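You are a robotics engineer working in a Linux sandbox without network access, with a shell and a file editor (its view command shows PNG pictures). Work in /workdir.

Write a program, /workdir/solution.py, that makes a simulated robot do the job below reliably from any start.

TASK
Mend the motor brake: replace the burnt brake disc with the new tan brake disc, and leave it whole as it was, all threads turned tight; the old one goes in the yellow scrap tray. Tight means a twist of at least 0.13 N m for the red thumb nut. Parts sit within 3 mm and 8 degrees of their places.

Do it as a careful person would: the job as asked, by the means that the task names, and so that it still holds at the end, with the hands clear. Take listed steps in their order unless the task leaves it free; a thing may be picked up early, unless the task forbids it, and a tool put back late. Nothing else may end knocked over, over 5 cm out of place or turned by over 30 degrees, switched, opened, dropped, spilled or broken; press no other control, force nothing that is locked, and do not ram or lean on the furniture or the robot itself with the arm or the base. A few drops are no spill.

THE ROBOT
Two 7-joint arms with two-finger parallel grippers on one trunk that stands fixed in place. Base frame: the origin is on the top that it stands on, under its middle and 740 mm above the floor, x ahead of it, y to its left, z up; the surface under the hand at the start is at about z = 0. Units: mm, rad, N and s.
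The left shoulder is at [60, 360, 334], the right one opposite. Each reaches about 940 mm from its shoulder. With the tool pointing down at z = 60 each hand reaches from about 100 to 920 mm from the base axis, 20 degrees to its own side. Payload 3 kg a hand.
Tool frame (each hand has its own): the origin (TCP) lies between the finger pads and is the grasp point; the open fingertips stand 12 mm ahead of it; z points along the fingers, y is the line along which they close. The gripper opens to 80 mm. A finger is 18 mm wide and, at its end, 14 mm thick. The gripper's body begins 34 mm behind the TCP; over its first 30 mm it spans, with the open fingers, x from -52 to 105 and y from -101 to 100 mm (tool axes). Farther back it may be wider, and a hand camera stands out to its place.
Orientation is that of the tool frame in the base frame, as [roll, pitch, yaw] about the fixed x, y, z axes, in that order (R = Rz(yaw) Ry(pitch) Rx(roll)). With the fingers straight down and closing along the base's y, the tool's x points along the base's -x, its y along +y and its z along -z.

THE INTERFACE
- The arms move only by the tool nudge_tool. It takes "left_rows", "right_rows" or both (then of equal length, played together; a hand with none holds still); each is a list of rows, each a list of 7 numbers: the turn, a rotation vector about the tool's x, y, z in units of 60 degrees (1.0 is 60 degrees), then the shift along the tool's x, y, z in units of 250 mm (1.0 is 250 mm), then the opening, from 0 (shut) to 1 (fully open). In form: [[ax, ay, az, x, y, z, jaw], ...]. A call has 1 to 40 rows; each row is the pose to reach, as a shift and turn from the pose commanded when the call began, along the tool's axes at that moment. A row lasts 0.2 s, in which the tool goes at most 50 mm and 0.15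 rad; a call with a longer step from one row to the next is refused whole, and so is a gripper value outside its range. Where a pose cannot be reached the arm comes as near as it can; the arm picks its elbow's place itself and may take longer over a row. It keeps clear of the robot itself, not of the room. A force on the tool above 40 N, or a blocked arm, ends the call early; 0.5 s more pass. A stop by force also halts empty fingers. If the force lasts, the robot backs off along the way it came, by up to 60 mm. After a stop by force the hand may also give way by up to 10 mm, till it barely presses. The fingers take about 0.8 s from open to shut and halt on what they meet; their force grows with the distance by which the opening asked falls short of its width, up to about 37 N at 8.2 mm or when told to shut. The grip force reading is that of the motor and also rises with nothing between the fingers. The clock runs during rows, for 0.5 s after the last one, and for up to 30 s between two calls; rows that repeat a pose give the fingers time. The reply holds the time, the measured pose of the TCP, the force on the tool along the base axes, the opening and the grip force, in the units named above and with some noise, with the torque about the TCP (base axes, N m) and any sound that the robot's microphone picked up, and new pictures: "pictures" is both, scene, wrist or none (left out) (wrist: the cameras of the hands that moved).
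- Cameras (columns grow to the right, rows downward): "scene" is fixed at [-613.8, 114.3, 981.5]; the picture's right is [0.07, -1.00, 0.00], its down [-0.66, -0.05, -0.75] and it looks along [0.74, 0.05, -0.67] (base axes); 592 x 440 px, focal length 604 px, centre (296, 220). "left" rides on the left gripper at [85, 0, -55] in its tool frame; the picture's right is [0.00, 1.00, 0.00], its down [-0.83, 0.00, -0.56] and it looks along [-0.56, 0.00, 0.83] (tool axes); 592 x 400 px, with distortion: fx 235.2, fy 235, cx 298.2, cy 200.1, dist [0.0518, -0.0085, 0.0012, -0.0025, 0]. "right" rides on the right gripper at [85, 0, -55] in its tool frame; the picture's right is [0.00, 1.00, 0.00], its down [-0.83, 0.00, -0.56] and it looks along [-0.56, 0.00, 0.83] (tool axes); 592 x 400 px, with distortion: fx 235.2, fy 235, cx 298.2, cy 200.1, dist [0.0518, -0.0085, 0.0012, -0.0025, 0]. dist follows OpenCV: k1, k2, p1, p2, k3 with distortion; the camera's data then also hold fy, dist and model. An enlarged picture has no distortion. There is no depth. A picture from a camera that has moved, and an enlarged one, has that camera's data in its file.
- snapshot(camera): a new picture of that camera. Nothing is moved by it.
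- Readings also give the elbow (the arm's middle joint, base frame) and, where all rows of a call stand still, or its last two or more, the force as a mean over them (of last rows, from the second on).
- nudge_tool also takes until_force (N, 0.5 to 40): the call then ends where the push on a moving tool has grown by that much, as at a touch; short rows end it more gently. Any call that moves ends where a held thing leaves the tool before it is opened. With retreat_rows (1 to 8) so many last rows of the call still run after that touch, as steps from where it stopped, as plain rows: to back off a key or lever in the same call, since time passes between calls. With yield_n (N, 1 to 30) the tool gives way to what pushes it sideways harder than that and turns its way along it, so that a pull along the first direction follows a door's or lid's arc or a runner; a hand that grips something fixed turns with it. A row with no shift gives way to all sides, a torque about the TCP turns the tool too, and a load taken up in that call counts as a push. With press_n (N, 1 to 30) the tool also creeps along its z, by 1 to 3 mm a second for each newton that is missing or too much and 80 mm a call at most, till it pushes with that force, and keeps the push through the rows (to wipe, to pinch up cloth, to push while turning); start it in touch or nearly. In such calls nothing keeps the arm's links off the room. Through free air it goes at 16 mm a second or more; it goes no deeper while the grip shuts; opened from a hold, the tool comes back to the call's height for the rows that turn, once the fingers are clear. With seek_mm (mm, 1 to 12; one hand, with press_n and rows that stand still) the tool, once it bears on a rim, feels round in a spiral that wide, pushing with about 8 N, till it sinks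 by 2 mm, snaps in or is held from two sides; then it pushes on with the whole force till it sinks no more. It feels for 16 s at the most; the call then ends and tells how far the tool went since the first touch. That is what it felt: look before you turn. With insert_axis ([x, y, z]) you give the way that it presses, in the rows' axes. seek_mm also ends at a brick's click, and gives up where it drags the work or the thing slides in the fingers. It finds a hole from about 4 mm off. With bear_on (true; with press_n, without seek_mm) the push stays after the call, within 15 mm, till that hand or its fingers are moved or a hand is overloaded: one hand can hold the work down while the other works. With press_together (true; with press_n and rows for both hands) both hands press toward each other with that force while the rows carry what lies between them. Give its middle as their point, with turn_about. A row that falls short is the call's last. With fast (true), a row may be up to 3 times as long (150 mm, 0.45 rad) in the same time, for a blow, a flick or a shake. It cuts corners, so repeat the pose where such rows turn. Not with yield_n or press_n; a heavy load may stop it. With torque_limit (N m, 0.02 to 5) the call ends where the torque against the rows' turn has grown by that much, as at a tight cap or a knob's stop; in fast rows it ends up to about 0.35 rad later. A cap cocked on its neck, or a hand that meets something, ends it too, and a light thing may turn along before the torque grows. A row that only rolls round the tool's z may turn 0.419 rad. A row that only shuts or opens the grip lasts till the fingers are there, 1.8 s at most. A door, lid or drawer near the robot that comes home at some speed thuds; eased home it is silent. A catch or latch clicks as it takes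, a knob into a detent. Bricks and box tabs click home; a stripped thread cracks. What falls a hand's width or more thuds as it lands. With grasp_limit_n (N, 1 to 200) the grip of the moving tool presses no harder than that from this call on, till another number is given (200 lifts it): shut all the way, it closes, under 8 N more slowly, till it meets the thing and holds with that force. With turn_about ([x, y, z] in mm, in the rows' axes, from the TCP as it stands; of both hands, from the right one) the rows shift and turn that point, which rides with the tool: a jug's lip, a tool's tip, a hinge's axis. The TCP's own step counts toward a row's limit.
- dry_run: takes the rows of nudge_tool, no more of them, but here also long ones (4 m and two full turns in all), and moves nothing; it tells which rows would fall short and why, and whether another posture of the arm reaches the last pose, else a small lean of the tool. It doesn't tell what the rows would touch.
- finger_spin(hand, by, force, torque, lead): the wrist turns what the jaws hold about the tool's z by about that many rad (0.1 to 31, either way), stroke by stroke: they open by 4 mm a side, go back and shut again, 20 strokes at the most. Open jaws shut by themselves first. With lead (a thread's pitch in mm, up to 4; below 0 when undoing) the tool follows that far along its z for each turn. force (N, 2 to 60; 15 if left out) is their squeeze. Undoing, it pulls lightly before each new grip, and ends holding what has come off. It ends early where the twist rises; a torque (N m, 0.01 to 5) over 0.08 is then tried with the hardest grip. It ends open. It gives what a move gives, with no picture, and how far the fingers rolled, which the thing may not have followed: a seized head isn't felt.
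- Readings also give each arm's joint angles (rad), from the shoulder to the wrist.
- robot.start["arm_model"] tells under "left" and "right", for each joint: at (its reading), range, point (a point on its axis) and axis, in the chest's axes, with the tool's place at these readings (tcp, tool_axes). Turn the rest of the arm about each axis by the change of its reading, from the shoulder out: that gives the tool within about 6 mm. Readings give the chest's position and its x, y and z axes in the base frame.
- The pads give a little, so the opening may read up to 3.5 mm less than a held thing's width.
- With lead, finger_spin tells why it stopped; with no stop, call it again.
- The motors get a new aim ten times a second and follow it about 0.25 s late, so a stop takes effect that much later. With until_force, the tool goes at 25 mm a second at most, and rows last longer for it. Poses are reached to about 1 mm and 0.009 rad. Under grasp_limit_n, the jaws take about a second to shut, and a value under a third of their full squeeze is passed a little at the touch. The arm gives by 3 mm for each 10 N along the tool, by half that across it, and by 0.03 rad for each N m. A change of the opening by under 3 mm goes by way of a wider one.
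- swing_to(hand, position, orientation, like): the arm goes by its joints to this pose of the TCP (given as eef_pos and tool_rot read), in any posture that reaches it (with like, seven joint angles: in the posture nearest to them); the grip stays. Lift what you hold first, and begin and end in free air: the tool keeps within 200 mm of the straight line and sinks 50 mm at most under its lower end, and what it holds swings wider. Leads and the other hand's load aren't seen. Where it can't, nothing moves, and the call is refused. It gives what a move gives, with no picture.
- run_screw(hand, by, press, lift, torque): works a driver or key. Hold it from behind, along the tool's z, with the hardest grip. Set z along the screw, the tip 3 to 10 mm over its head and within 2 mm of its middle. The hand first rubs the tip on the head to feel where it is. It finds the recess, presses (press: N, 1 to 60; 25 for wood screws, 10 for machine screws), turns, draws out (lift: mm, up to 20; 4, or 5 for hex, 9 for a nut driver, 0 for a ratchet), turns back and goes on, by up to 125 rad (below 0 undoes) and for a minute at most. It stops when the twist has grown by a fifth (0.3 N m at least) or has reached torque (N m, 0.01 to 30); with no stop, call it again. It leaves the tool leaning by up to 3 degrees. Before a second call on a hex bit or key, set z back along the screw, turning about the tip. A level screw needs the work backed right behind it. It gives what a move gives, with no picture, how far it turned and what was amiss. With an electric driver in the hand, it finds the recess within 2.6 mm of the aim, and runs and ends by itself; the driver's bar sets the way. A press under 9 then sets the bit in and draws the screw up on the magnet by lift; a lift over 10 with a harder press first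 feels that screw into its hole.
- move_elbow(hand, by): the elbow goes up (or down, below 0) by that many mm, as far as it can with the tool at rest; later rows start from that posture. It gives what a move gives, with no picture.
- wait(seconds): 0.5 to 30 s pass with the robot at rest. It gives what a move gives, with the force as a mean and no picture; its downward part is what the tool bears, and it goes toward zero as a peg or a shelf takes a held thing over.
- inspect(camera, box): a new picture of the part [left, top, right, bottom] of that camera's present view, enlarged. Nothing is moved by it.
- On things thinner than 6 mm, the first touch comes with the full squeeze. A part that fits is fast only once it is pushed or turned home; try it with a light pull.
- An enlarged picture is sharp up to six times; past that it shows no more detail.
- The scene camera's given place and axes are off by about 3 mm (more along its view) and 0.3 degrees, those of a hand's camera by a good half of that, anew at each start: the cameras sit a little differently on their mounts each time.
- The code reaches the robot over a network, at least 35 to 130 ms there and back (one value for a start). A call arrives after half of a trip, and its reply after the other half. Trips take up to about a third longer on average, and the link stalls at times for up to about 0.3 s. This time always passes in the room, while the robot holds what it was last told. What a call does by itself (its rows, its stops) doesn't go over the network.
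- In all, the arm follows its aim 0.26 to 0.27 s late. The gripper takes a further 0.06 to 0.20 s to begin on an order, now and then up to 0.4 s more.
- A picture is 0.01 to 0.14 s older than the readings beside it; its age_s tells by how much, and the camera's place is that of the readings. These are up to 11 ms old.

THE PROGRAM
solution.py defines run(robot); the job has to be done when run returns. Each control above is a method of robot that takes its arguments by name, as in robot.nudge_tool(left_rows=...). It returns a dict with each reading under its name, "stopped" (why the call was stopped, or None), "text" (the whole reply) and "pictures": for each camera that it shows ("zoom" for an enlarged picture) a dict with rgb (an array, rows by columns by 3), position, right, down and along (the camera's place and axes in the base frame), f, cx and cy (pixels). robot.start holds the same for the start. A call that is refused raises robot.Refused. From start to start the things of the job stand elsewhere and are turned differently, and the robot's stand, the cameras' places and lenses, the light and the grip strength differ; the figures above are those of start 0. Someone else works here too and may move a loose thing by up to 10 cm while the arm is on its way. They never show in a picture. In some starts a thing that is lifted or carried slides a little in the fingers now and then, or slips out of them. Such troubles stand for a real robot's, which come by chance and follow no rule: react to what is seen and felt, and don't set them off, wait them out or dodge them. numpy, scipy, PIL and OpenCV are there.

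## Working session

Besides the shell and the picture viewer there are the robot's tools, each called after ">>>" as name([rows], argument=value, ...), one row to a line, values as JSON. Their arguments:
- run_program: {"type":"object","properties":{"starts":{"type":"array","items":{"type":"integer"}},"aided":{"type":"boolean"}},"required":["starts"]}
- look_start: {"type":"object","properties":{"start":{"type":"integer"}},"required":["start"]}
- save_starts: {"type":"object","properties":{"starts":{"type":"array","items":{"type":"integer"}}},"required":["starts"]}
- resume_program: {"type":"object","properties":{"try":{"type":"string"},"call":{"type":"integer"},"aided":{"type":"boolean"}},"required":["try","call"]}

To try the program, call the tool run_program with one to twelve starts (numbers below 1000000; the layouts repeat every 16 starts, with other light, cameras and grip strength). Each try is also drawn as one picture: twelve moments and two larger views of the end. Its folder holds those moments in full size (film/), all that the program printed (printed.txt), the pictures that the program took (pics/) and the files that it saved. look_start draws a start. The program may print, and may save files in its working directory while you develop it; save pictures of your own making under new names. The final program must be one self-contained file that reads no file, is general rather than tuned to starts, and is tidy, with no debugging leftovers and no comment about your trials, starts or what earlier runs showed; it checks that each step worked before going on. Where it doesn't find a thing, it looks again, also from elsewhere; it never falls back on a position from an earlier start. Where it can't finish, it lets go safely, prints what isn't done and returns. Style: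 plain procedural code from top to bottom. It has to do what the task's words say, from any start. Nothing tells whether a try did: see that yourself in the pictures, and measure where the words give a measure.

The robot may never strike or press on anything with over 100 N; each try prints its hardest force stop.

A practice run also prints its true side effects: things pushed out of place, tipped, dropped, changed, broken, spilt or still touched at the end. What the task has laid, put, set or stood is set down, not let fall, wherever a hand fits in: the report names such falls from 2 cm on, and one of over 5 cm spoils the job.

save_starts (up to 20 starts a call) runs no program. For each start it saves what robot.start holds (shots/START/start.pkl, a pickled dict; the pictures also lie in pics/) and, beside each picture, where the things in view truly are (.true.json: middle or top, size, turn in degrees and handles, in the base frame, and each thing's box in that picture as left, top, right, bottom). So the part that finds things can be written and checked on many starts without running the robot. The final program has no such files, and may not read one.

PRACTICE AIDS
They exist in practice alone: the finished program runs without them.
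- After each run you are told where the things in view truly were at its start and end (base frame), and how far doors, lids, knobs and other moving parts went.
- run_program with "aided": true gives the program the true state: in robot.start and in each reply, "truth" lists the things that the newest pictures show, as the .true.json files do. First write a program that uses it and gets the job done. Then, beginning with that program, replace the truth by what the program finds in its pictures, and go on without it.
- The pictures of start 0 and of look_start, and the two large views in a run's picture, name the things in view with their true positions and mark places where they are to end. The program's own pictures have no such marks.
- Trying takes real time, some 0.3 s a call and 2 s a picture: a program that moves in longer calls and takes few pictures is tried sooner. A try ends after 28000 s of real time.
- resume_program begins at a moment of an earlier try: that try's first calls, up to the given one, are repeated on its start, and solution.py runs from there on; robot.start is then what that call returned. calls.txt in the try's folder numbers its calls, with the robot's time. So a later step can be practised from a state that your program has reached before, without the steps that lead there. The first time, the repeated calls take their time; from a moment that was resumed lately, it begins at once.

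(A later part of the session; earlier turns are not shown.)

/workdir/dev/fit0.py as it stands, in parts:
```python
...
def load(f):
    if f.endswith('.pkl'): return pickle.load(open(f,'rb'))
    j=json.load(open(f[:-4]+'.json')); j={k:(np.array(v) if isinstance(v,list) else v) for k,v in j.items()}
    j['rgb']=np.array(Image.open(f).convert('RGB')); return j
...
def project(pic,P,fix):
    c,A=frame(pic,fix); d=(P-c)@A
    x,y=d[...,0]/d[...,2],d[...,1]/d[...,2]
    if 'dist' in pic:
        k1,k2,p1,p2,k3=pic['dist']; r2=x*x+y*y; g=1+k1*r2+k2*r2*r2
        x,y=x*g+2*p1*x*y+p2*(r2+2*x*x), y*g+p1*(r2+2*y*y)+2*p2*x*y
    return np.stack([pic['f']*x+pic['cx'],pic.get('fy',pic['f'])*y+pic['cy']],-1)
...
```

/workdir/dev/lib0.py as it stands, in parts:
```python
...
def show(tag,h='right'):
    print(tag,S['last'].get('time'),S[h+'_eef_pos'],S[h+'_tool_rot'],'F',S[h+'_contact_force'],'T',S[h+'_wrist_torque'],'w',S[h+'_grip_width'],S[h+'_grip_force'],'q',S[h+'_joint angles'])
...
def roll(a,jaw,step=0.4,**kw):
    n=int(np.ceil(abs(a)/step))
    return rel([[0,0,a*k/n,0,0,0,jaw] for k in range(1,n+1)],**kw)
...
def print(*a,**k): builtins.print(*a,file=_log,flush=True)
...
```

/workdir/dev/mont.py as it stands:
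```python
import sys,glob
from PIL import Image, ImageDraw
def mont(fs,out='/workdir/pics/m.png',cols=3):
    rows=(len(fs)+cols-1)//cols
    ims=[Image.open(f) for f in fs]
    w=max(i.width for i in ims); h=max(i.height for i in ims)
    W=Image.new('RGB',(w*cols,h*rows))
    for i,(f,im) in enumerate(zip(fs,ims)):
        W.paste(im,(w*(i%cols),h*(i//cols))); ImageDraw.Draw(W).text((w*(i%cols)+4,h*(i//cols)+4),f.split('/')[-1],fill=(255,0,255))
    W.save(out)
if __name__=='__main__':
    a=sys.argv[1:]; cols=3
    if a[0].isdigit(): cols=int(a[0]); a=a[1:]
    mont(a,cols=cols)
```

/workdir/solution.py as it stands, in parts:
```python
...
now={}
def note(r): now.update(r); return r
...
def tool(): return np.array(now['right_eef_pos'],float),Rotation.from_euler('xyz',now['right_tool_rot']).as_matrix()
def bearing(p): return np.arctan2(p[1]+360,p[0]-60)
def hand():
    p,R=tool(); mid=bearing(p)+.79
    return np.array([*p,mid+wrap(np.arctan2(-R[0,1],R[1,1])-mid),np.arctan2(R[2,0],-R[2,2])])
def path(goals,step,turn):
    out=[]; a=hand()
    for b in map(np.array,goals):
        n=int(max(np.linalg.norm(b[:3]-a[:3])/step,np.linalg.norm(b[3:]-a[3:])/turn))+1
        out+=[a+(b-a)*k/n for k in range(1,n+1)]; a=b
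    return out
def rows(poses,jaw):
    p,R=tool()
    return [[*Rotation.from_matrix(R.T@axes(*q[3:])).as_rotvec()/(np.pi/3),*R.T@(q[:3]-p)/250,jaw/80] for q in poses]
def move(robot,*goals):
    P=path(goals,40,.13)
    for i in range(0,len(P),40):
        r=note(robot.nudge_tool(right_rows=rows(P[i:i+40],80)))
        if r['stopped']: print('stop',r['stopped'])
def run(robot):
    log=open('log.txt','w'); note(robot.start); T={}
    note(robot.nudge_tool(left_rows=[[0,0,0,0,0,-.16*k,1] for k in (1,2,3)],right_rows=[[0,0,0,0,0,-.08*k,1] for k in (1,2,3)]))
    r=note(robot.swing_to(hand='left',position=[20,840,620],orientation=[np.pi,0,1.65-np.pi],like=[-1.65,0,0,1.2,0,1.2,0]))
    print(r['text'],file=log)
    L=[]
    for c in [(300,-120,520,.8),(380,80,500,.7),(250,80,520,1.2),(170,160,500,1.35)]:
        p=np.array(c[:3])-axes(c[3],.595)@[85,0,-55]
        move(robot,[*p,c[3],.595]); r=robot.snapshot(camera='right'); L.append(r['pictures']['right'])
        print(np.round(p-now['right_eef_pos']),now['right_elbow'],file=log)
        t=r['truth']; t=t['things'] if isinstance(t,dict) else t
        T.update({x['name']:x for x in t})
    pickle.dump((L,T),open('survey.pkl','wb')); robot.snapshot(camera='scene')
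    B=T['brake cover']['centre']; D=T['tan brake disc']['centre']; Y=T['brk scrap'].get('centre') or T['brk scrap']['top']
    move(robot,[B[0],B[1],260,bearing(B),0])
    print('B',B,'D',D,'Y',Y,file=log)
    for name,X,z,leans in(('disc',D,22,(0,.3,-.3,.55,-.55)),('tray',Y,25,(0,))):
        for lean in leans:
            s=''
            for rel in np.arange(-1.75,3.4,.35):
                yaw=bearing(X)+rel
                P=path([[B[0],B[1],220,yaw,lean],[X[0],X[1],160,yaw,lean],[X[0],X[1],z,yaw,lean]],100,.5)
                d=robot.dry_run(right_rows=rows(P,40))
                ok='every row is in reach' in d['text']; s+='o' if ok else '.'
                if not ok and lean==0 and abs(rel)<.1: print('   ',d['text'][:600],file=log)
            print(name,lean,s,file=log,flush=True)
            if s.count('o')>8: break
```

```bash
cd /workdir; python3 - <<'E'
s=open('solution.py').read()
i=s.index("    L=[]\n")
s=s[:i]+'''    Y=[131,-74]; B=[223,117]
    move(robot,[B[0],B[1],400,bearing(B),0],[B[0],B[1],260,bearing(B),0])
    print(now['right_joint angles'],now['right_elbow'],now['head pan, tilt'],file=log)
    def scan(f):
        for rel in np.arange(-1.4,2.9,.7):
            d=robot.dry_run(right_rows=rows(f(bearing(Y)+rel),40)); print(round(rel,2),d['text'][:230].replace('\\n',' '),file=log,flush=True)
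    scan(lambda yaw:path([[B[0],B[1],220,yaw,0],[*Y,160,yaw,0],[*Y,25,yaw,0]],100,.5))
    move(robot,[*Y,200,bearing(Y),0])
    print(now['right_joint angles'],now['right_elbow'],file=log)
    scan(lambda yaw:path([[*Y,200,yaw,0],[*Y,25,yaw,0]],40,.14))
    for rel in (-1.4,0,1.4,2.1):
        move(robot,[*Y,200,bearing(Y)+rel,0],[*Y,50,bearing(Y)+rel,0]); print(rel,now['right_eef_pos'],now['right_joint angles'],now['right_elbow'],now['text'][:150].replace('\\n',' '),file=log,flush=True)
        robot.snapshot(camera='scene')
        move(robot,[*Y,200,bearing(Y)+rel,0])
'''
open('solution.py','w').write(s)
E
```

```text
(no output)
```

>>> run_program(starts=[15])

```text
start 15: the program ran to its end; ended at 38 s after 30 calls; force stops 0; side effects: none; picture: runs/017_start15/film.png
truly, at the start (base frame, mm): tan brake disc middle [167.0, 199.0, 10.0], turned -157.0 degrees; brake cover middle [223.0, 117.0, 112.0], turned -135.0 degrees; brk scrap top [131.0, -74.0, 4.0], turned -135.0 degrees; leaflet middle [621.0, 229.0, 133.0], turned -145.0 degrees
truly, at the end (base frame, mm): tan brake disc middle [167.0, 199.0, 10.0], turned -157.0 degrees; brake cover middle [223.0, 117.0, 112.0], turned -135.0 degrees; brk scrap top [131.0, -74.0, 4.0], turned -135.0 degrees; yellow scrap tray middle [131.0, -74.0, 15.0], turned -135.0 degrees
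```

```bash
cd /workdir; tail -n +20 runs/017_start15/log.txt; python3 dev/mont.py 2 $(ls runs/017_start15/pics/*scene.png | tail -4)
```

```text
head pan, tilt: [-0.103, 1.23]
[0.867, -0.03, 0.367, 2.307, 0.017, 0.862, -0.016] [80.1, -290.0, 651.7] [-0.103, 1.23]
-1.4 right hand would fall short: row 8 (row 8: joint 4 at its end (1 is at the shoulder); short by 41.0 mm and 0.0 rad; another posture of the arm reaches the last pose)
-0.7 right hand would fall short: row 7 (row 7: joint 4 at its end (1 is at the shoulder); short by 43.0 mm and 0.0 rad; another posture of the arm reaches the last pose)
0.0 right hand would fall short: row 6 (row 6: the arm would meet the robot's body; short by 22.0 mm and 0.0 rad; another posture of the arm reaches the last pose)
0.7 right hand would fall short: row 7 (row 7: the arm would meet the robot's body; short by 17.0 mm and 0.0 rad; another posture of the arm reaches the last pose)
1.4 right hand would fall short: row 8 (row 8: joint 4 at its end (1 is at the shoulder); short by 42.0 mm and 0.0 rad; another posture of the arm reaches the last pose)
2.1 right hand would fall short: row 10 (row 10: joint 4 at its end (1 is at the shoulder); short by 42.0 mm and 0.0 rad; another posture of the arm reaches the last pose)
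2.8 right hand would fall short: row 11 (row 11: joint 4 at its end (1 is at the shoulder); short by 45.0 mm and 0.0 rad; another posture of the arm reaches the last pose)
[1.082, -0.62, 0.318, 3.016, 0.262, 0.738, -0.18] [-17.2, -451.6, 637.5]
-1.4 every row is in reach
-0.7 every row is in reach
0.0 right hand would fall short: row 5, 6 (row 5: joint 4 at its end (1 is at the shoulder); short by 11.0 mm and 0.0 rad; another posture of the arm reaches the last pose)
0.7 every row is in reach
1.4 right hand would fall short: row 14, 15 (row 14: joint 4 at its end (1 is at the shoulder); short by 9.0 mm and 0.0 rad; another posture of the arm reaches the last pose)
2.1 right hand would fall short: row 20 (row 20: the arm would meet the robot's body; short by 24.0 mm and 0.0 rad; another posture of the arm reaches the last pose)
2.8 right hand would fall short: row 25 (row 25: the arm would meet the robot's body; short by 22.0 mm and 0.0 rad; another posture of the arm reaches the last pose)
-1.4 [130.5, -76.3, 70.4] [-0.065, -0.016, 1.449, 3.035, 0.201, 0.11, 1.257] [71.5, -279.2, 650.9] time: 15.1 left_eef_pos: [20.1, 839.8, 620.0] left_tool_rot: [-3.14, 0.0, -1.494] left_contact_force: [0.1, 0.3, 1.2] left_wrist_torque: [-0.01, 0.01,
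0 [132.0, -73.2, 48.0] [0.689, 0.164, 0.387, 2.939, -0.906, 0.08, 0.649] [138.2, -254.3, 631.7] time: 21.6 left_eef_pos: [19.9, 840.0, 620.0] left_tool_rot: [-3.14, 0.0, -1.494] left_contact_force: [0.0, -1.1, 1.3] left_wrist_torque: [0.0, -0.05,
1.4 [130.7, -75.2, 55.9] [-0.461, -0.262, 2.108, 2.911, 1.173, 0.246, -2.224] [-17.3, -244.2, 627.9] time: 29.1 left_eef_pos: [20.0, 840.1, 620.0] left_tool_rot: [-3.14, 0.0, -1.494] left_contact_force: [-0.6, 0.2, 0.2] left_wrist_torque: [0.0, -0.02,
2.1 [131.1, -72.1, 47.0] [0.705, 0.171, 0.372, 2.934, -0.923, 0.075, -1.436] [140.1, -255.7, 633.5] time: 34.9 left_eef_pos: [20.0, 840.0, 620.0] left_tool_rot: [-3.14, 0.0, -1.494] left_contact_force: [-0.9, -0.6, -0.3] left_wrist_torque: [-0.01, 0.
```

View /workdir/pics/m.png

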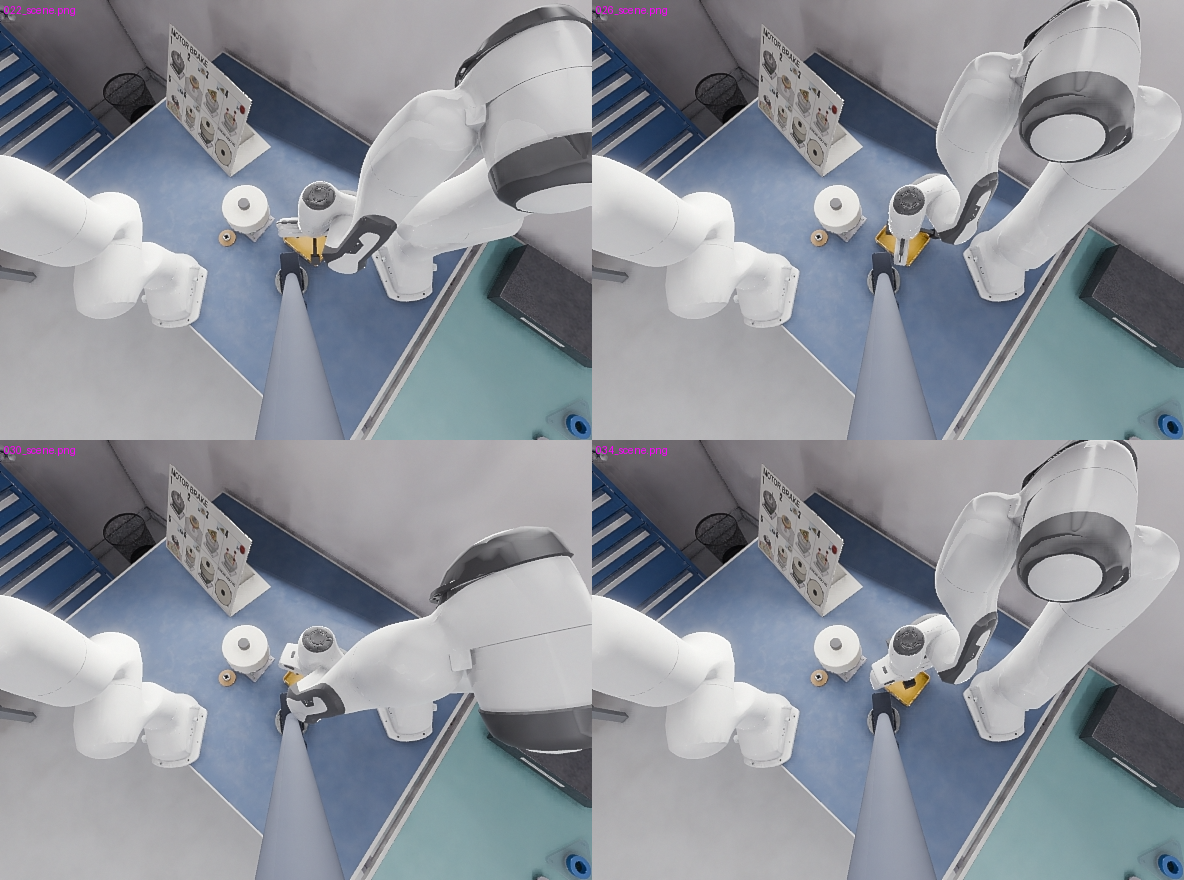

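```bash
cd /workdir; python3 - <<'E'
s=open('solution.py').read()
i=s.index("def run(robot)")
s=s[:i]+'''def run(robot):
    note(robot.start); L=[]
    move(robot,[520,0,420,.6,0])
    along=np.array([0,-1.,0]); down=np.array([0,0,-1.]); right=np.cross(down,along)
    C=np.column_stack([[0,1,0],[-.828,0,-.561],[-.561,0,.828]])
    for sg in (-1,1):
        R=np.column_stack([right*sg,down*sg,along])@C.T
        p=np.array([500,330,470])-R@[85,0,-55]
        try:
            note(robot.swing_to(hand='left',position=p.tolist(),orientation=Rotation.from_matrix(R).as_euler('xyz').tolist())); break
        except robot.Refused as e: print(e)
    for yaw in (0,np.pi/2,np.pi,-.8):
        move(robot,[520,0,420,yaw,0])
        r=note(robot.inspect(camera='left',box=[150,100,446,300])); L.append((r['pictures']['zoom'],tool()))
    pickle.dump(L,open('hand.pkl','wb'))
'''
open('solution.py','w').write(s)
E
```

```text
(no output)
```

>>> run_program(starts=[4], aided=true)

```text
start 4: the program ran to its end; ended at 20 s after 10 calls; force stops 0; side effects: none; picture: runs/018_start4/film.png
truly, at the start (base frame, mm): tan brake disc middle [288.0, 318.0, 10.0], turned 154.0 degrees; brake cover middle [293.0, 187.0, 112.0], turned -135.0 degrees; brk scrap top [88.0, 135.0, 4.0], turned 87.0 degrees; leaflet middle [705.0, 84.0, 133.0], turned -138.0 degrees
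truly, at the end (base frame, mm): tan brake disc middle [288.0, 318.0, 10.0], turned 154.0 degrees; brake cover middle [293.0, 187.0, 112.0], turned -135.0 degrees; brk scrap top [88.0, 135.0, 4.0], turned 87.0 degrees; leaflet middle [705.0, 84.0, 133.0], turned -138.0 degrees; wing nut middle [356.0, -16.0, 10.0], turned -147.0 degrees
```

```bash
cd /workdir; cat > /tmp/t3.py <<'E'
import sys; sys.path.insert(0,'/workdir/dev')
from fit0 import *
L=pickle.load(open('runs/018_start4/hand.pkl','rb')); out=[]
for i,(pic,(p,R)) in enumerate(L):
    a,z=np.meshgrid(np.arange(-130,130,.25),np.arange(-150,25,.25))
    ax=R[:,0] if i in(0,2) else R[:,1] if i==1 else np.array([1.,0,0])
    P=p+a[...,None]*ax+z[...,None]*R[:,2]
    u=project(pic,P,np.zeros(6)).astype(np.float32); im=cv2.remap(pic['rgb'],u[...,0],u[...,1],cv2.INTER_CUBIC)
    for k in range(-120,130,20): cv2.line(im,((k+130)*4,0),((k+130)*4,700),(0,200,0) if k else (255,0,0),1); cv2.putText(im,str(k),((k+130)*4,690),0,.5,(255,0,255))
    for k in range(-140,25,20): cv2.line(im,(0,(k+150)*4),(1040,(k+150)*4),(0,200,0) if k else (255,0,0),1); cv2.putText(im,str(k),(0,(k+150)*4),0,.5,(255,0,255))
    out.append(im)
Image.fromarray(np.vstack([np.hstack(out[:2]),np.hstack(out[2:])])).save('pics/a.png')
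E
python3 /tmp/t3.py
```

```text
(no output)
```

View /workdir/pics/a.png

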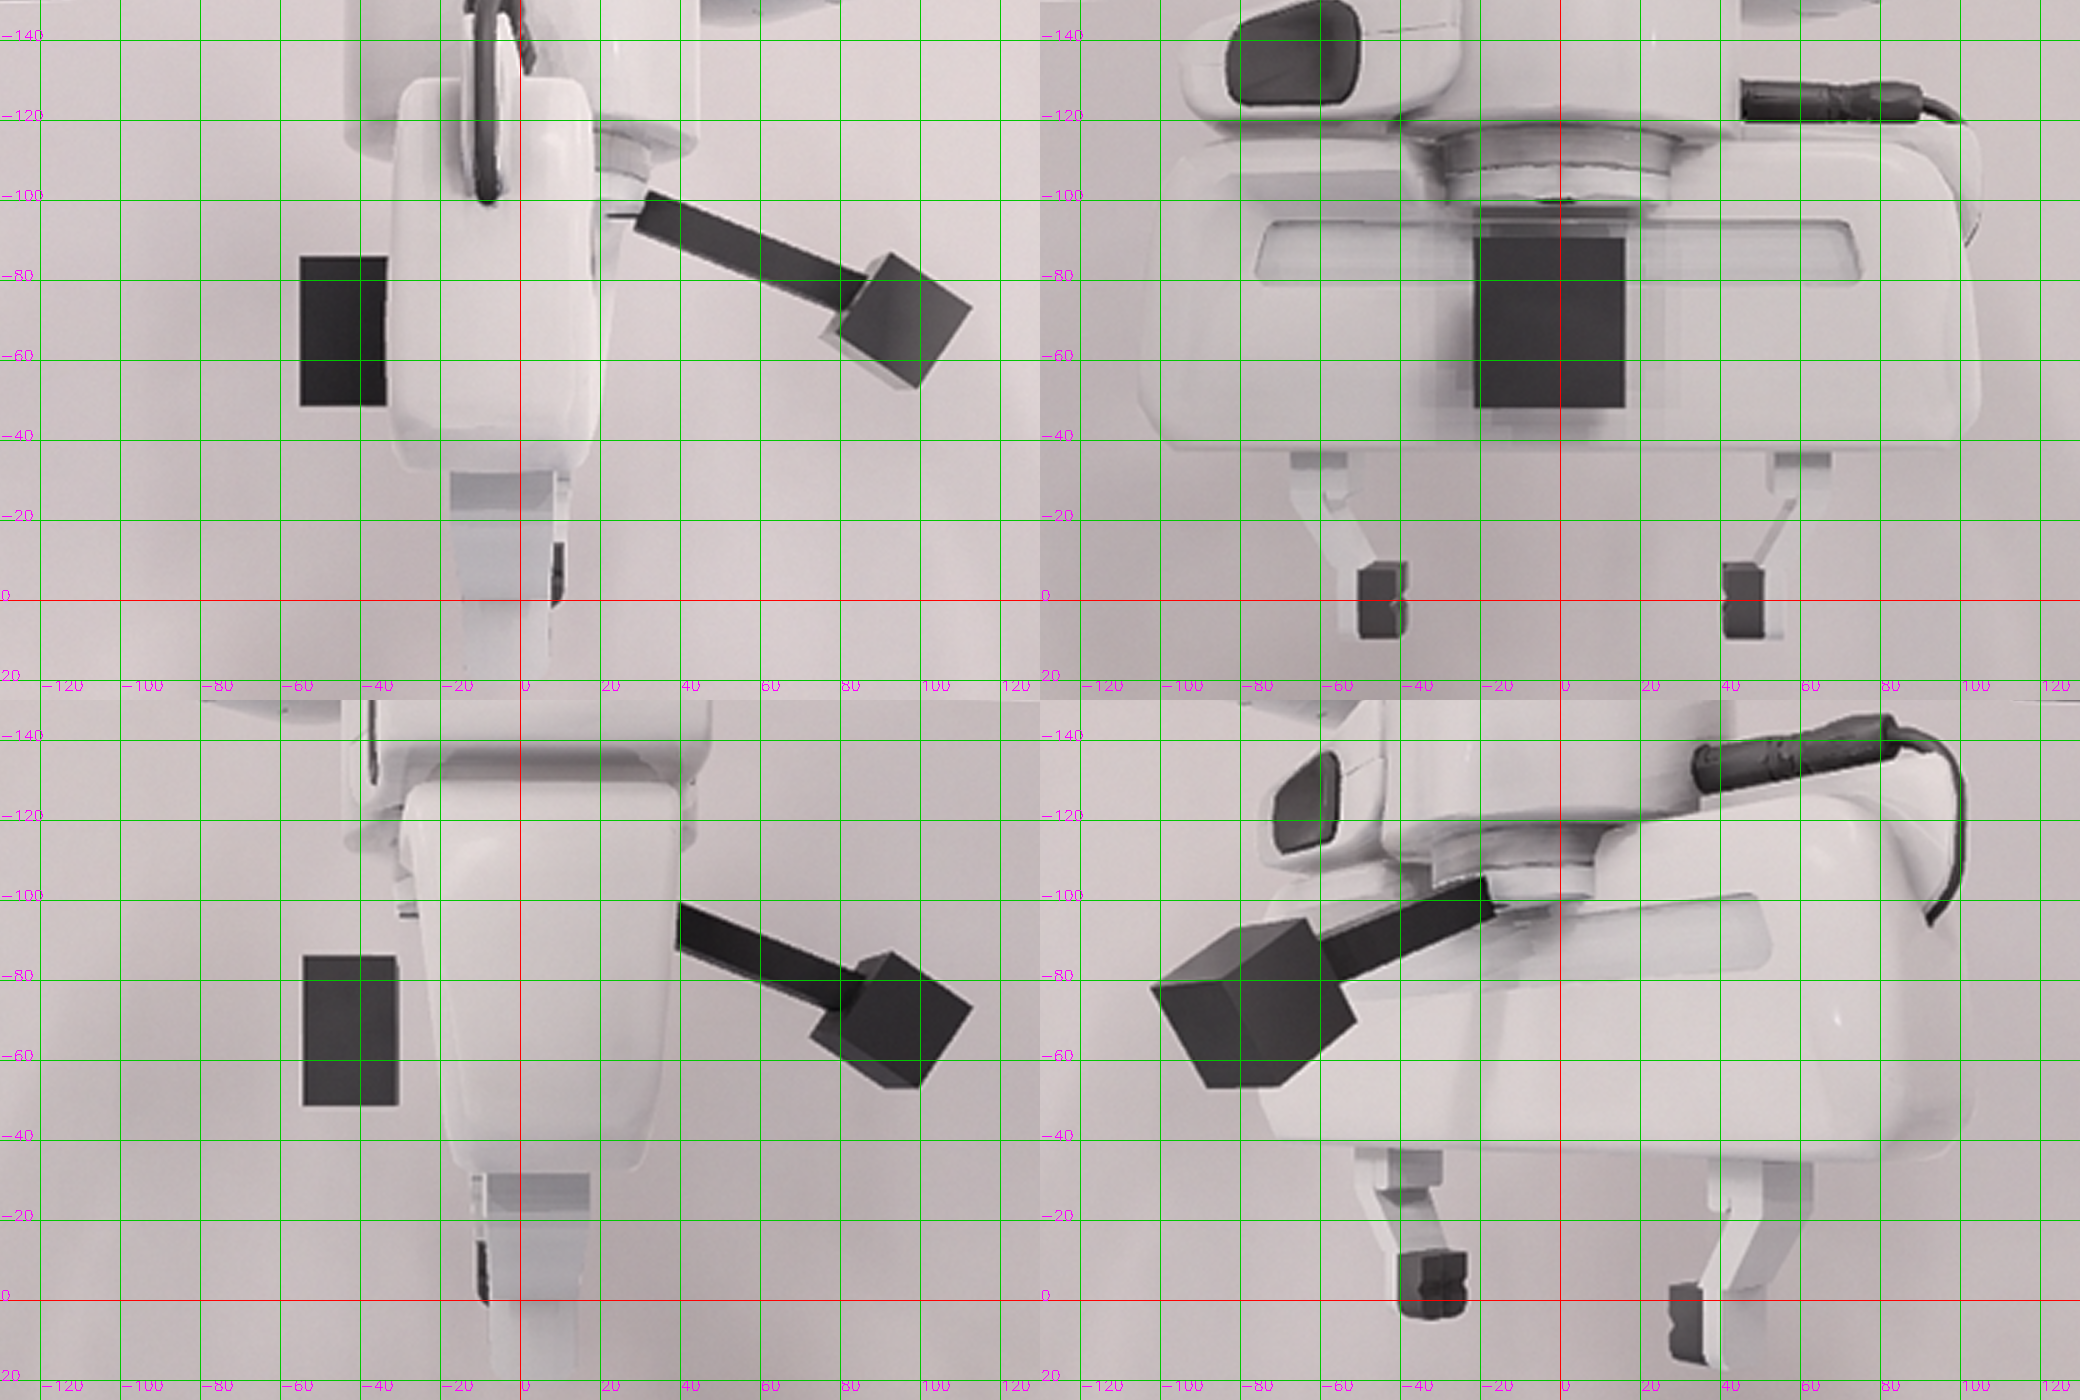

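```bash
cd /workdir; ls runs/015_start0; cut -c1-200 runs/015_start0/log.txt | head -70; cat runs/015_start0/solution.py 2>/dev/null | tail -32
```

```text
calls.txt
film
film.png
log.txt
pics
printed.txt
solution.py
STOP stopped in row 7 (right hand): the force on the tool changed by as much as was asked; the commanded pose now lies on the row's line, as far along as the tool got
P -32 0 44.0
P -32 -30 none
P -32 30 none
STOP stopped in row 13 (right hand): the force on the tool passed its limit at 40 N (the readings are from after the stop); the commanded pose is now the measured one
P -32 -60 65.7
P -32 60 none
P -32 -90 none
P -32 90 none
STOP stopped in row 7 (right hand): the force on the tool changed by as much as was asked; the commanded pose now lies on the row's line, as far along as the tool got
P -42 0 44.1
P -42 -30 none
P -42 30 none
P -42 -60 none
P -42 60 none
P -42 -90 none
P -42 90 none
STOP stopped in row 7 (right hand): the force on the tool changed by as much as was asked; the commanded pose now lies on the row's line, as far along as the tool got
P -50 0 44.3
P -50 -30 none
P -50 30 none
P -50 -60 none
P -50 60 none
P -50 -90 none
P -50 90 none
STOP stopped in row 13 (right hand): the force on the tool changed by as much as was asked; the commanded pose now lies on the row's line, as far along as the tool got
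P -58 0 63.4
P -58 -30 none
P -58 30 none
P -58 -60 none
P -58 60 none
P -58 -90 none
P -58 90 none
STOP stopped in row 13 (right hand): the force on the tool changed by as much as was asked; the commanded pose now lies on the row's line, as far along as the tool got
P 32 -30 58.3
STOP stopped in row 13 (right hand): the force on the tool changed by as much as was asked; the commanded pose now lies on the row's line, as far along as the tool got
P 32 30 59.2
P 32 -60 none
P 32 60 none
P 32 -90 none
P 32 90 none
P 42 -30 none
P 42 30 none
P 42 -60 none
P 42 60 none
P 42 -90 none
P 42 90 none
STOP stopped in row 8 (right hand): the force on the tool changed by as much as was asked; the commanded pose now lies on the row's line, as far along as the tool got
P 58 0 45.9
P 68 0 none
STOP stopped in row 13 (right hand): the force on the tool changed by as much as was asked; the commanded pose now lies on the row's line, as far along as the tool got
P 78 0 58.5
STOP stopped in row 10 (right hand): the force on the tool changed by as much as was asked; the commanded pose now lies on the row's line, as far along as the tool got
P 88 0 52.4
STOP stopped in row 10 (right hand): the force on the tool changed by as much as was asked; the commanded pose now lies on the row's line, as far along as the tool got
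P 98 0 49.7
STOP stopped in row 13 (right hand): the force on the tool changed by as much as was asked; the commanded pose now lies on the row's line, as far along as the tool got
P 108 0 62.6
P 85 18 none
P 85 26 none
        if pull and i==n-1: break
        rows.append([0,0,a,0,0,z,27])
        rows+= [[0,0,a*k/4,0,0,z,27] for k in range(3,-1,-1)]
    return rel(rows)
def orbit(P,rad,tag,dist=55,psis=(0.2,1.7,3.3),tilt=0.0):
    for psi in psis:
        R=down(psi,tilt); cam=np.array(P,float)-R@[-.3,0,.95]*(dist+75)
        move(cam-R@[85,0,-55],R,jaw=80)
        r=zoom_at(P,rad); pickle.dump(r['pictures']['zoom'],open(f'{tag}_{psi}_{tilt}.pkl','wb'))
def put(xy,z,psi,jaw):
    p,_=pose(); move([p[0],p[1],170],None); move([*xy,170],down(psi)); move([*xy,z+8],down(psi))
    move([*xy,z-6],down(psi),until_force=3,step=2); show('set'); grip(jaw); move([*xy,z+50],down(psi))
def run(robot):
    begin(robot); S['right_jaw']=0; t0=time.time()
    note(robot.wait(seconds=0.5))
    B=np.array([293.3,187.4,0]); N=B+49*np.array([np.cos(-np.pi/4),np.sin(-np.pi/4),0])
    move([340,140,170],down(2.356),jaw=0)
    def probe(N,psi,x,y):
        R=down(psi); p=N-R@[x,y,0]
        move([p[0],p[1],pose()[0][2]],R); move([p[0],p[1],76],R)
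        r=move([p[0],p[1],38],R,step=3,until_force=2.5)
        print('P',x,y,round(104-pose()[0][2],1) if r['stopped'] else 'none')
        move([p[0],p[1],80],R)
    for x in (-32,-42,-50,-58):
        for y in (0,-30,30,-60,60,-90,90): probe(N,2.356,x,y)
    move([340,140,170],None)
    move(B+[0,0,170],down(1.3))
    N=B+49*np.array([np.cos(1.309),np.sin(1.309),0])
    move(N+[10,50,170],down(1.309))
    for x in (32,42):
        for y in (-30,30,-60,60,-90,90): probe(N,1.309,x,y)
    for x,y in ((58,0),(68,0),(78,0),(88,0),(98,0),(108,0),(85,18),(85,26)): probe(N,1.309,x,y)
```

```bash
cd /workdir; cat > dev/p1.py <<'E'
"""Mend the motor brake with the right arm and its hand camera.

Lengths are in mm and angles in rad. A hand pose is [x, y, z, yaw, lean]: yaw is
the way the hand camera faces, lean tips the hand away from the camera's side.
A part's place is [x, y, z, yaw], taken at the middle of its underside.
"""
import cv2
import numpy as np
from scipy.optimize import least_squares
from scipy.spatial.transform import Rotation

UP = np.array([0.0, 0.0, 1.0])
THIRD = 2 * np.pi / 3
STUD_RADIUS = 49.0
CELL = 3.0
GRID = np.stack(np.meshgrid(np.arange(-200, 900, CELL), np.arange(-550, 700, CELL), indexing="ij"), -1)
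# Where the hand camera looks straight down on the bench: x, y, z and yaw.
LOOKOUTS = [(300, -120, 520, 0.8), (380, 80, 500, 0.7), (250, 80, 520, 1.2), (170, 160, 500, 1.35)]

now = {}  # the newest readings
world = {}  # what has been measured so far
solids = {}  # what the hand has to keep clear of, by name
places = {}  # where each loose part was last seen or put
held = {}  # the part in the hand, and its pose in the tool frame


# ---------------------------------------------------------------- geometry

def wrap(angle, period=2 * np.pi):
    return (angle + period / 2) % period - period / 2


def turn(axis, angle):
    return Rotation.from_euler(axis, angle).as_matrix()


def heading(angle):
    return np.array([np.cos(angle), np.sin(angle), 0.0])


def tool_axes(yaw, lean):
    return turn("z", yaw) @ np.diag([-1.0, 1.0, -1.0]) @ turn("y", lean)


def ring(radius, low, high, shade, at=(0, 0, 0)):
    """The outline of a round step: points, outward normals, its two heights, its inner shade."""
    normals = np.array([heading(a) for a in np.arange(64) * np.pi / 32])
    return radius * normals + at, normals, low, high, shade


def triangle(inradius, low, high, shade):
    sides = [turn("z", THIRD * (k + 0.5)) for k in range(3)]
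    points = np.array([side @ [inradius, t, 0] for side in sides for t in np.linspace(-42, 42, 28)])
    return points, np.repeat([side[:, 0] for side in sides], 28, axis=0), low, high, shade


# seat: its underside when fitted; grip: the TCP over its underside; width: where it is gripped;
# play: how far it may sit off its seat; period: its symmetry, if its turn matters.
PARTS = {
    "cover": dict(radius=68, height=79, seat=72, grip=72, width=34, opening=60, period=None,
                  outline=[ring(67.5, 0, 59, "warm"), ring(17.5, 59, 79, "dark")]),
    "wheel": dict(radius=24, height=17, seat=108, grip=16.5, width=21, opening=36, period=None,
                  outline=[ring(23.85, 0, 1.8, "warm"), ring(10.85, 1.8, 16.1, "light")]),
    "nut": dict(radius=10, height=14, seat=91, grip=14.5, width=19, opening=27, period=None,
                outline=[ring(9.75, 2.3, 12.3, "red")]),
    "plate": dict(radius=58, height=17, seat=86, grip=19.5, width=46, opening=56, period=THIRD,
                  outline=[triangle(33.5, 0, 4.6, "warm")]),
    "disc": dict(radius=28, height=19, seat=78, grip=22, width=25, opening=38, period=np.pi / 2,
                 outline=[ring(27.95, 0, 7.6, "warm"), ring(13, 18.6, 18.6, "cool")]),
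}


def kind_of(name):
    return name.split()[0]


# ---------------------------------------------------------------- pictures

def camera_frame(picture):
    """The camera's place and axes, with the measured error of its mount taken out."""
    axes = np.column_stack([picture["right"], picture["down"], picture["along"]])
    fix = world["mount"]
    return picture["position"] + axes @ fix[:3], axes @ Rotation.from_rotvec(fix[3:]).as_matrix()


def project(picture, points):
    eye, axes = camera_frame(picture)
    d = (points - eye) @ axes
    x, y = np.moveaxis(d[..., :2] / np.maximum(d[..., 2:], 1.0), -1, 0).clip(-2, 2)
    if "dist" in picture:
        k1, k2, p1, p2, k3 = picture["dist"]
        r2 = x * x + y * y
        gain = 1 + r2 * (k1 + r2 * (k2 + r2 * k3))
        x, y = x * gain + 2 * p1 * x * y + p2 * (r2 + 2 * x * x), y * gain + p1 * (r2 + 2 * y * y) + 2 * p2 * x * y
    return np.stack([picture["f"] * x + picture["cx"], picture.get("fy", picture["f"]) * y + picture["cy"]], -1)


def shade_of(picture, shade):
    """One number for each pixel that grows with the named shade."""
    if shade not in picture:
        r, g, b = cv2.GaussianBlur(picture["rgb"].astype(np.float32), (0, 0), 0.8).transpose(2, 0, 1)
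        warm, light = (r - b) / (r + b + 30), np.log(r + g + b + 60) / 3
        picture.update(warm=warm, cool=-warm, light=light, dark=-light, red=(r - g) / (r + g + 30))
    return picture[shade]


def sample(picture, shade, pixels):
    pixels = pixels.astype(np.float32)
    return cv2.remap(shade_of(picture, shade), pixels[..., 0], pixels[..., 1], cv2.INTER_LINEAR, borderValue=np.nan)


def plan_view(picture, z):
    """What the picture shows on the level z, as maps over GRID."""
    pixels = project(picture, np.dstack([GRID, np.full(GRID.shape[:2], z)]))
    warm, red, light = (sample(picture, shade, pixels) for shade in ("warm", "red", "light"))
    blue = np.percentile(picture["warm"], 15)
    bench = warm < 0.5 * blue
    other = np.isfinite(warm) & ~bench
    return dict(bench=bench, other=other, light=np.nan_to_num(light), red=red > 0.22,
                warm=(warm > 0.08) & (red < 0.22), grey=other & (warm < 0.08))


def around(layer, inner, outer):
    """The mean of a map over a ring about each cell."""
    steps = np.arange(-int(outer / CELL), int(outer / CELL) + 1) * CELL
    distance = np.hypot(*np.meshgrid(steps, steps))
    kernel = ((distance >= inner) & (distance <= outer)).astype(np.float32)
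    return cv2.filter2D(layer.astype(np.float32), -1, kernel / kernel.sum(), borderType=cv2.BORDER_CONSTANT)


def likeness(kind, picture):
    """A map of how well a thing of this kind on the bench, or the fitted cover, explains the picture."""
    if kind in ("cover", "brake"):
        v = plan_view(picture, 59 + (PARTS["cover"]["seat"] if kind == "brake" else 0))
        knob = np.clip(10 * (around(v["light"], 32, 60) - around(v["light"], 0, 14)), 0, 1)
        return around(v["other"], 30, 62) ** 4 * knob * np.clip(2.2 * around(v["bench"], 73, 84), 0, 1)
    if kind == "tray":
        v = plan_view(picture, 25)
        return around(v["warm"], 0, 62) - around(v["warm"], 95, 110)
    v = plan_view(picture, 2 if kind == "wheel" else 7)
    if kind == "nut":
        return (around(v["red"], 0, 8) - around(v["red"], 16, 22)) * np.clip(3 * around(v["bench"], 18, 30), 0, 1)
    if kind == "wheel":
        return around(v["grey"], 0, 21) ** 2 * np.clip(1.3 * around(v["bench"], 30, 38), 0, 1)
    if kind == "plate":
        return around(v["warm"], 18, 32) * np.clip(4 * around(v["warm"], 36, 48), 0, 1) - around(v["warm"], 64, 74)
    return (around(v["warm"], 16, 26) - 0.5 * around(v["warm"], 0, 8) - 2 * around(v["warm"], 33, 42)) \
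        * np.clip(3 * around(v["bench"], 33, 42), 0, 1)


def spot(kind, pictures, taken=()):
    """Roughly where such a thing stands, away from the taken points; None if it does not show."""
    score = np.max([likeness(kind, picture) for picture in pictures], axis=0)
    for point in taken:
        score[np.linalg.norm(GRID - point[:2], axis=-1) < 16] = 0
    score = cv2.GaussianBlur(score, (0, 0), 1.0)
    best = np.unravel_index(score.argmax(), score.shape)
    world['score'] = score[best]
    if score[best] < 0.45:
        return None
    peak = (score > 0.9 * score[best]) & (np.linalg.norm(GRID - GRID[best], axis=-1) < 25)
    return GRID[peak].mean(axis=0)


def map_bench(pictures):
    """Note where the bench is bare, and where the leaflet stands on it."""
    views = [plan_view(picture, 0) for picture in pictures]
    bare = np.any([v["bench"] for v in views], axis=0)
    covered = np.any([v["other"] for v in views], axis=0) & ~bare
    _, labels, stats, _ = cv2.connectedComponentsWithStats(
        cv2.morphologyEx(bare.astype(np.uint8), cv2.MORPH_OPEN, np.ones((3, 3))))
    bare = labels == 1 + stats[1:, cv2.CC_STAT_AREA].argmax()
    world["room"] = CELL * cv2.distanceTransform(bare.astype(np.uint8), cv2.DIST_L2, 5)
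    world["bench"] = cv2.convexHull(GRID[bare].astype(np.float32))
    best, middle = 1.4, (np.array(bare.shape) - 1) / 2
    cells = np.stack(np.meshgrid(np.arange(520), np.arange(520), indexing="ij"), -1) - 260.0
    for yaw in np.radians(np.arange(-100, 101, 2)):
        at = (cells @ turn("z", yaw)[:2, :2].T + middle).astype(np.float32)
        free, full = (cv2.remap(m.astype(np.float32), at[..., 1], at[..., 0], cv2.INTER_LINEAR) for m in (bare, covered))
        score = (patch(free, -110, 0, 20, 400) + patch(free, -80, 224, 30, 20) / 2 + patch(free, -80, -224, 30, 20) / 2
                 + patch(full, -85, 0, 20, 410) - 1 - 4 * patch(free, 0, 0, 185, 410))
        if score.max() > best:
            best, index = score.max(), np.unravel_index(score.argmax(), score.shape)
            solids["leaflet"] = solid(GRID[0, 0] + CELL * at[index], 0, 270, yaw, (100, 215), slope=1.45)
    world['score'] = best


def patch(layer, x, y, length, width):
    """The mean of a map over a rectangle whose middle lies at x, y from each cell."""
    mean = cv2.blur(layer, (int(width / CELL) | 1, int(length / CELL) | 1))
    return np.roll(mean, (-round(x / CELL), -round(y / CELL)), axis=(0, 1))


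def solid(at, radius, height, yaw=0.0, half=(0, 0), slope=None):
    """An upright block with rounded sides; with a slope, it rises from its -x side."""
    return np.array(at[:2], float), radius, height, turn("z", yaw)[:2, :2], np.array(half, float), slope
E
cat > /tmp/t4.py <<'E'
import sys,pickle,glob,time,json; sys.path.insert(0,'/workdir/dev')
from p1 import *
from PIL import Image
np.set_printoptions(precision=1,suppress=True,linewidth=160)
world['mount']=np.zeros(6); ims=[]
for f in sorted(glob.glob('runs/016*/survey.pkl')):
    L,T=pickle.load(open(f,'rb')); s=int(f.split('start')[1].split('/')[0]); o=f'{s} '
    for g in glob.glob(f'shots/{s}/pics/*.true.json'):
        j=json.load(open(g)); j=j['things'] if isinstance(j,dict) else j
        T.update({t['name']:t for t in j})
    t0=time.time()
    for k,n in(('brake','brake cover'),('tray','yellow scrap tray'),('disc','tan brake disc'),('nut',0),('wheel',0),('plate',0),('cover',0)):
        p=spot(k,L); o+=f"{k} {world['score']:.2f} {(p-T[n]['centre'][:2]) if n and p is not None else ''} "
    t1=time.time(); solids.clear(); map_bench(L); l=solids.get('leaflet')
    print(o,f"leaf {world['score']:.2f}",l and (l[0]-T['leaflet']['centre'][:2],round(np.degrees(np.arctan2(l[3][1,0],l[3][0,0]))-90-T['leaflet']['yaw'])),f'{t1-t0:.1f} {time.time()-t1:.1f}')
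    im=np.dstack([np.clip(world['room']*2+50*(world['room']>0),0,255).astype(np.uint8)]*3).copy()
    if l: cv2.polylines(im,[np.array([((l[0]+l[3]@(l[4]*c)-GRID[0,0])/CELL)[::-1] for c in((1,1),(1,-1),(-1,-1),(-1,1))]).astype(np.int32)],True,(255,0,0))
    ims.append(im[::-1,::-1])
Image.fromarray(np.vstack([np.hstack(ims[i:i+4]) for i in(0,4,8)])).save('pics/a.png')
E
python3 /tmp/t4.py
```

```text
Traceback (most recent call last):
  File "/tmp/t4.py", line 13, in <module>
    p=spot(k,L); o+=f"{k} {world['score']:.2f} {(p-T[n]['centre'][:2]) if n and p is not None else ''} "
                                                   ~^^^
KeyError: 'yellow scrap tray'
```

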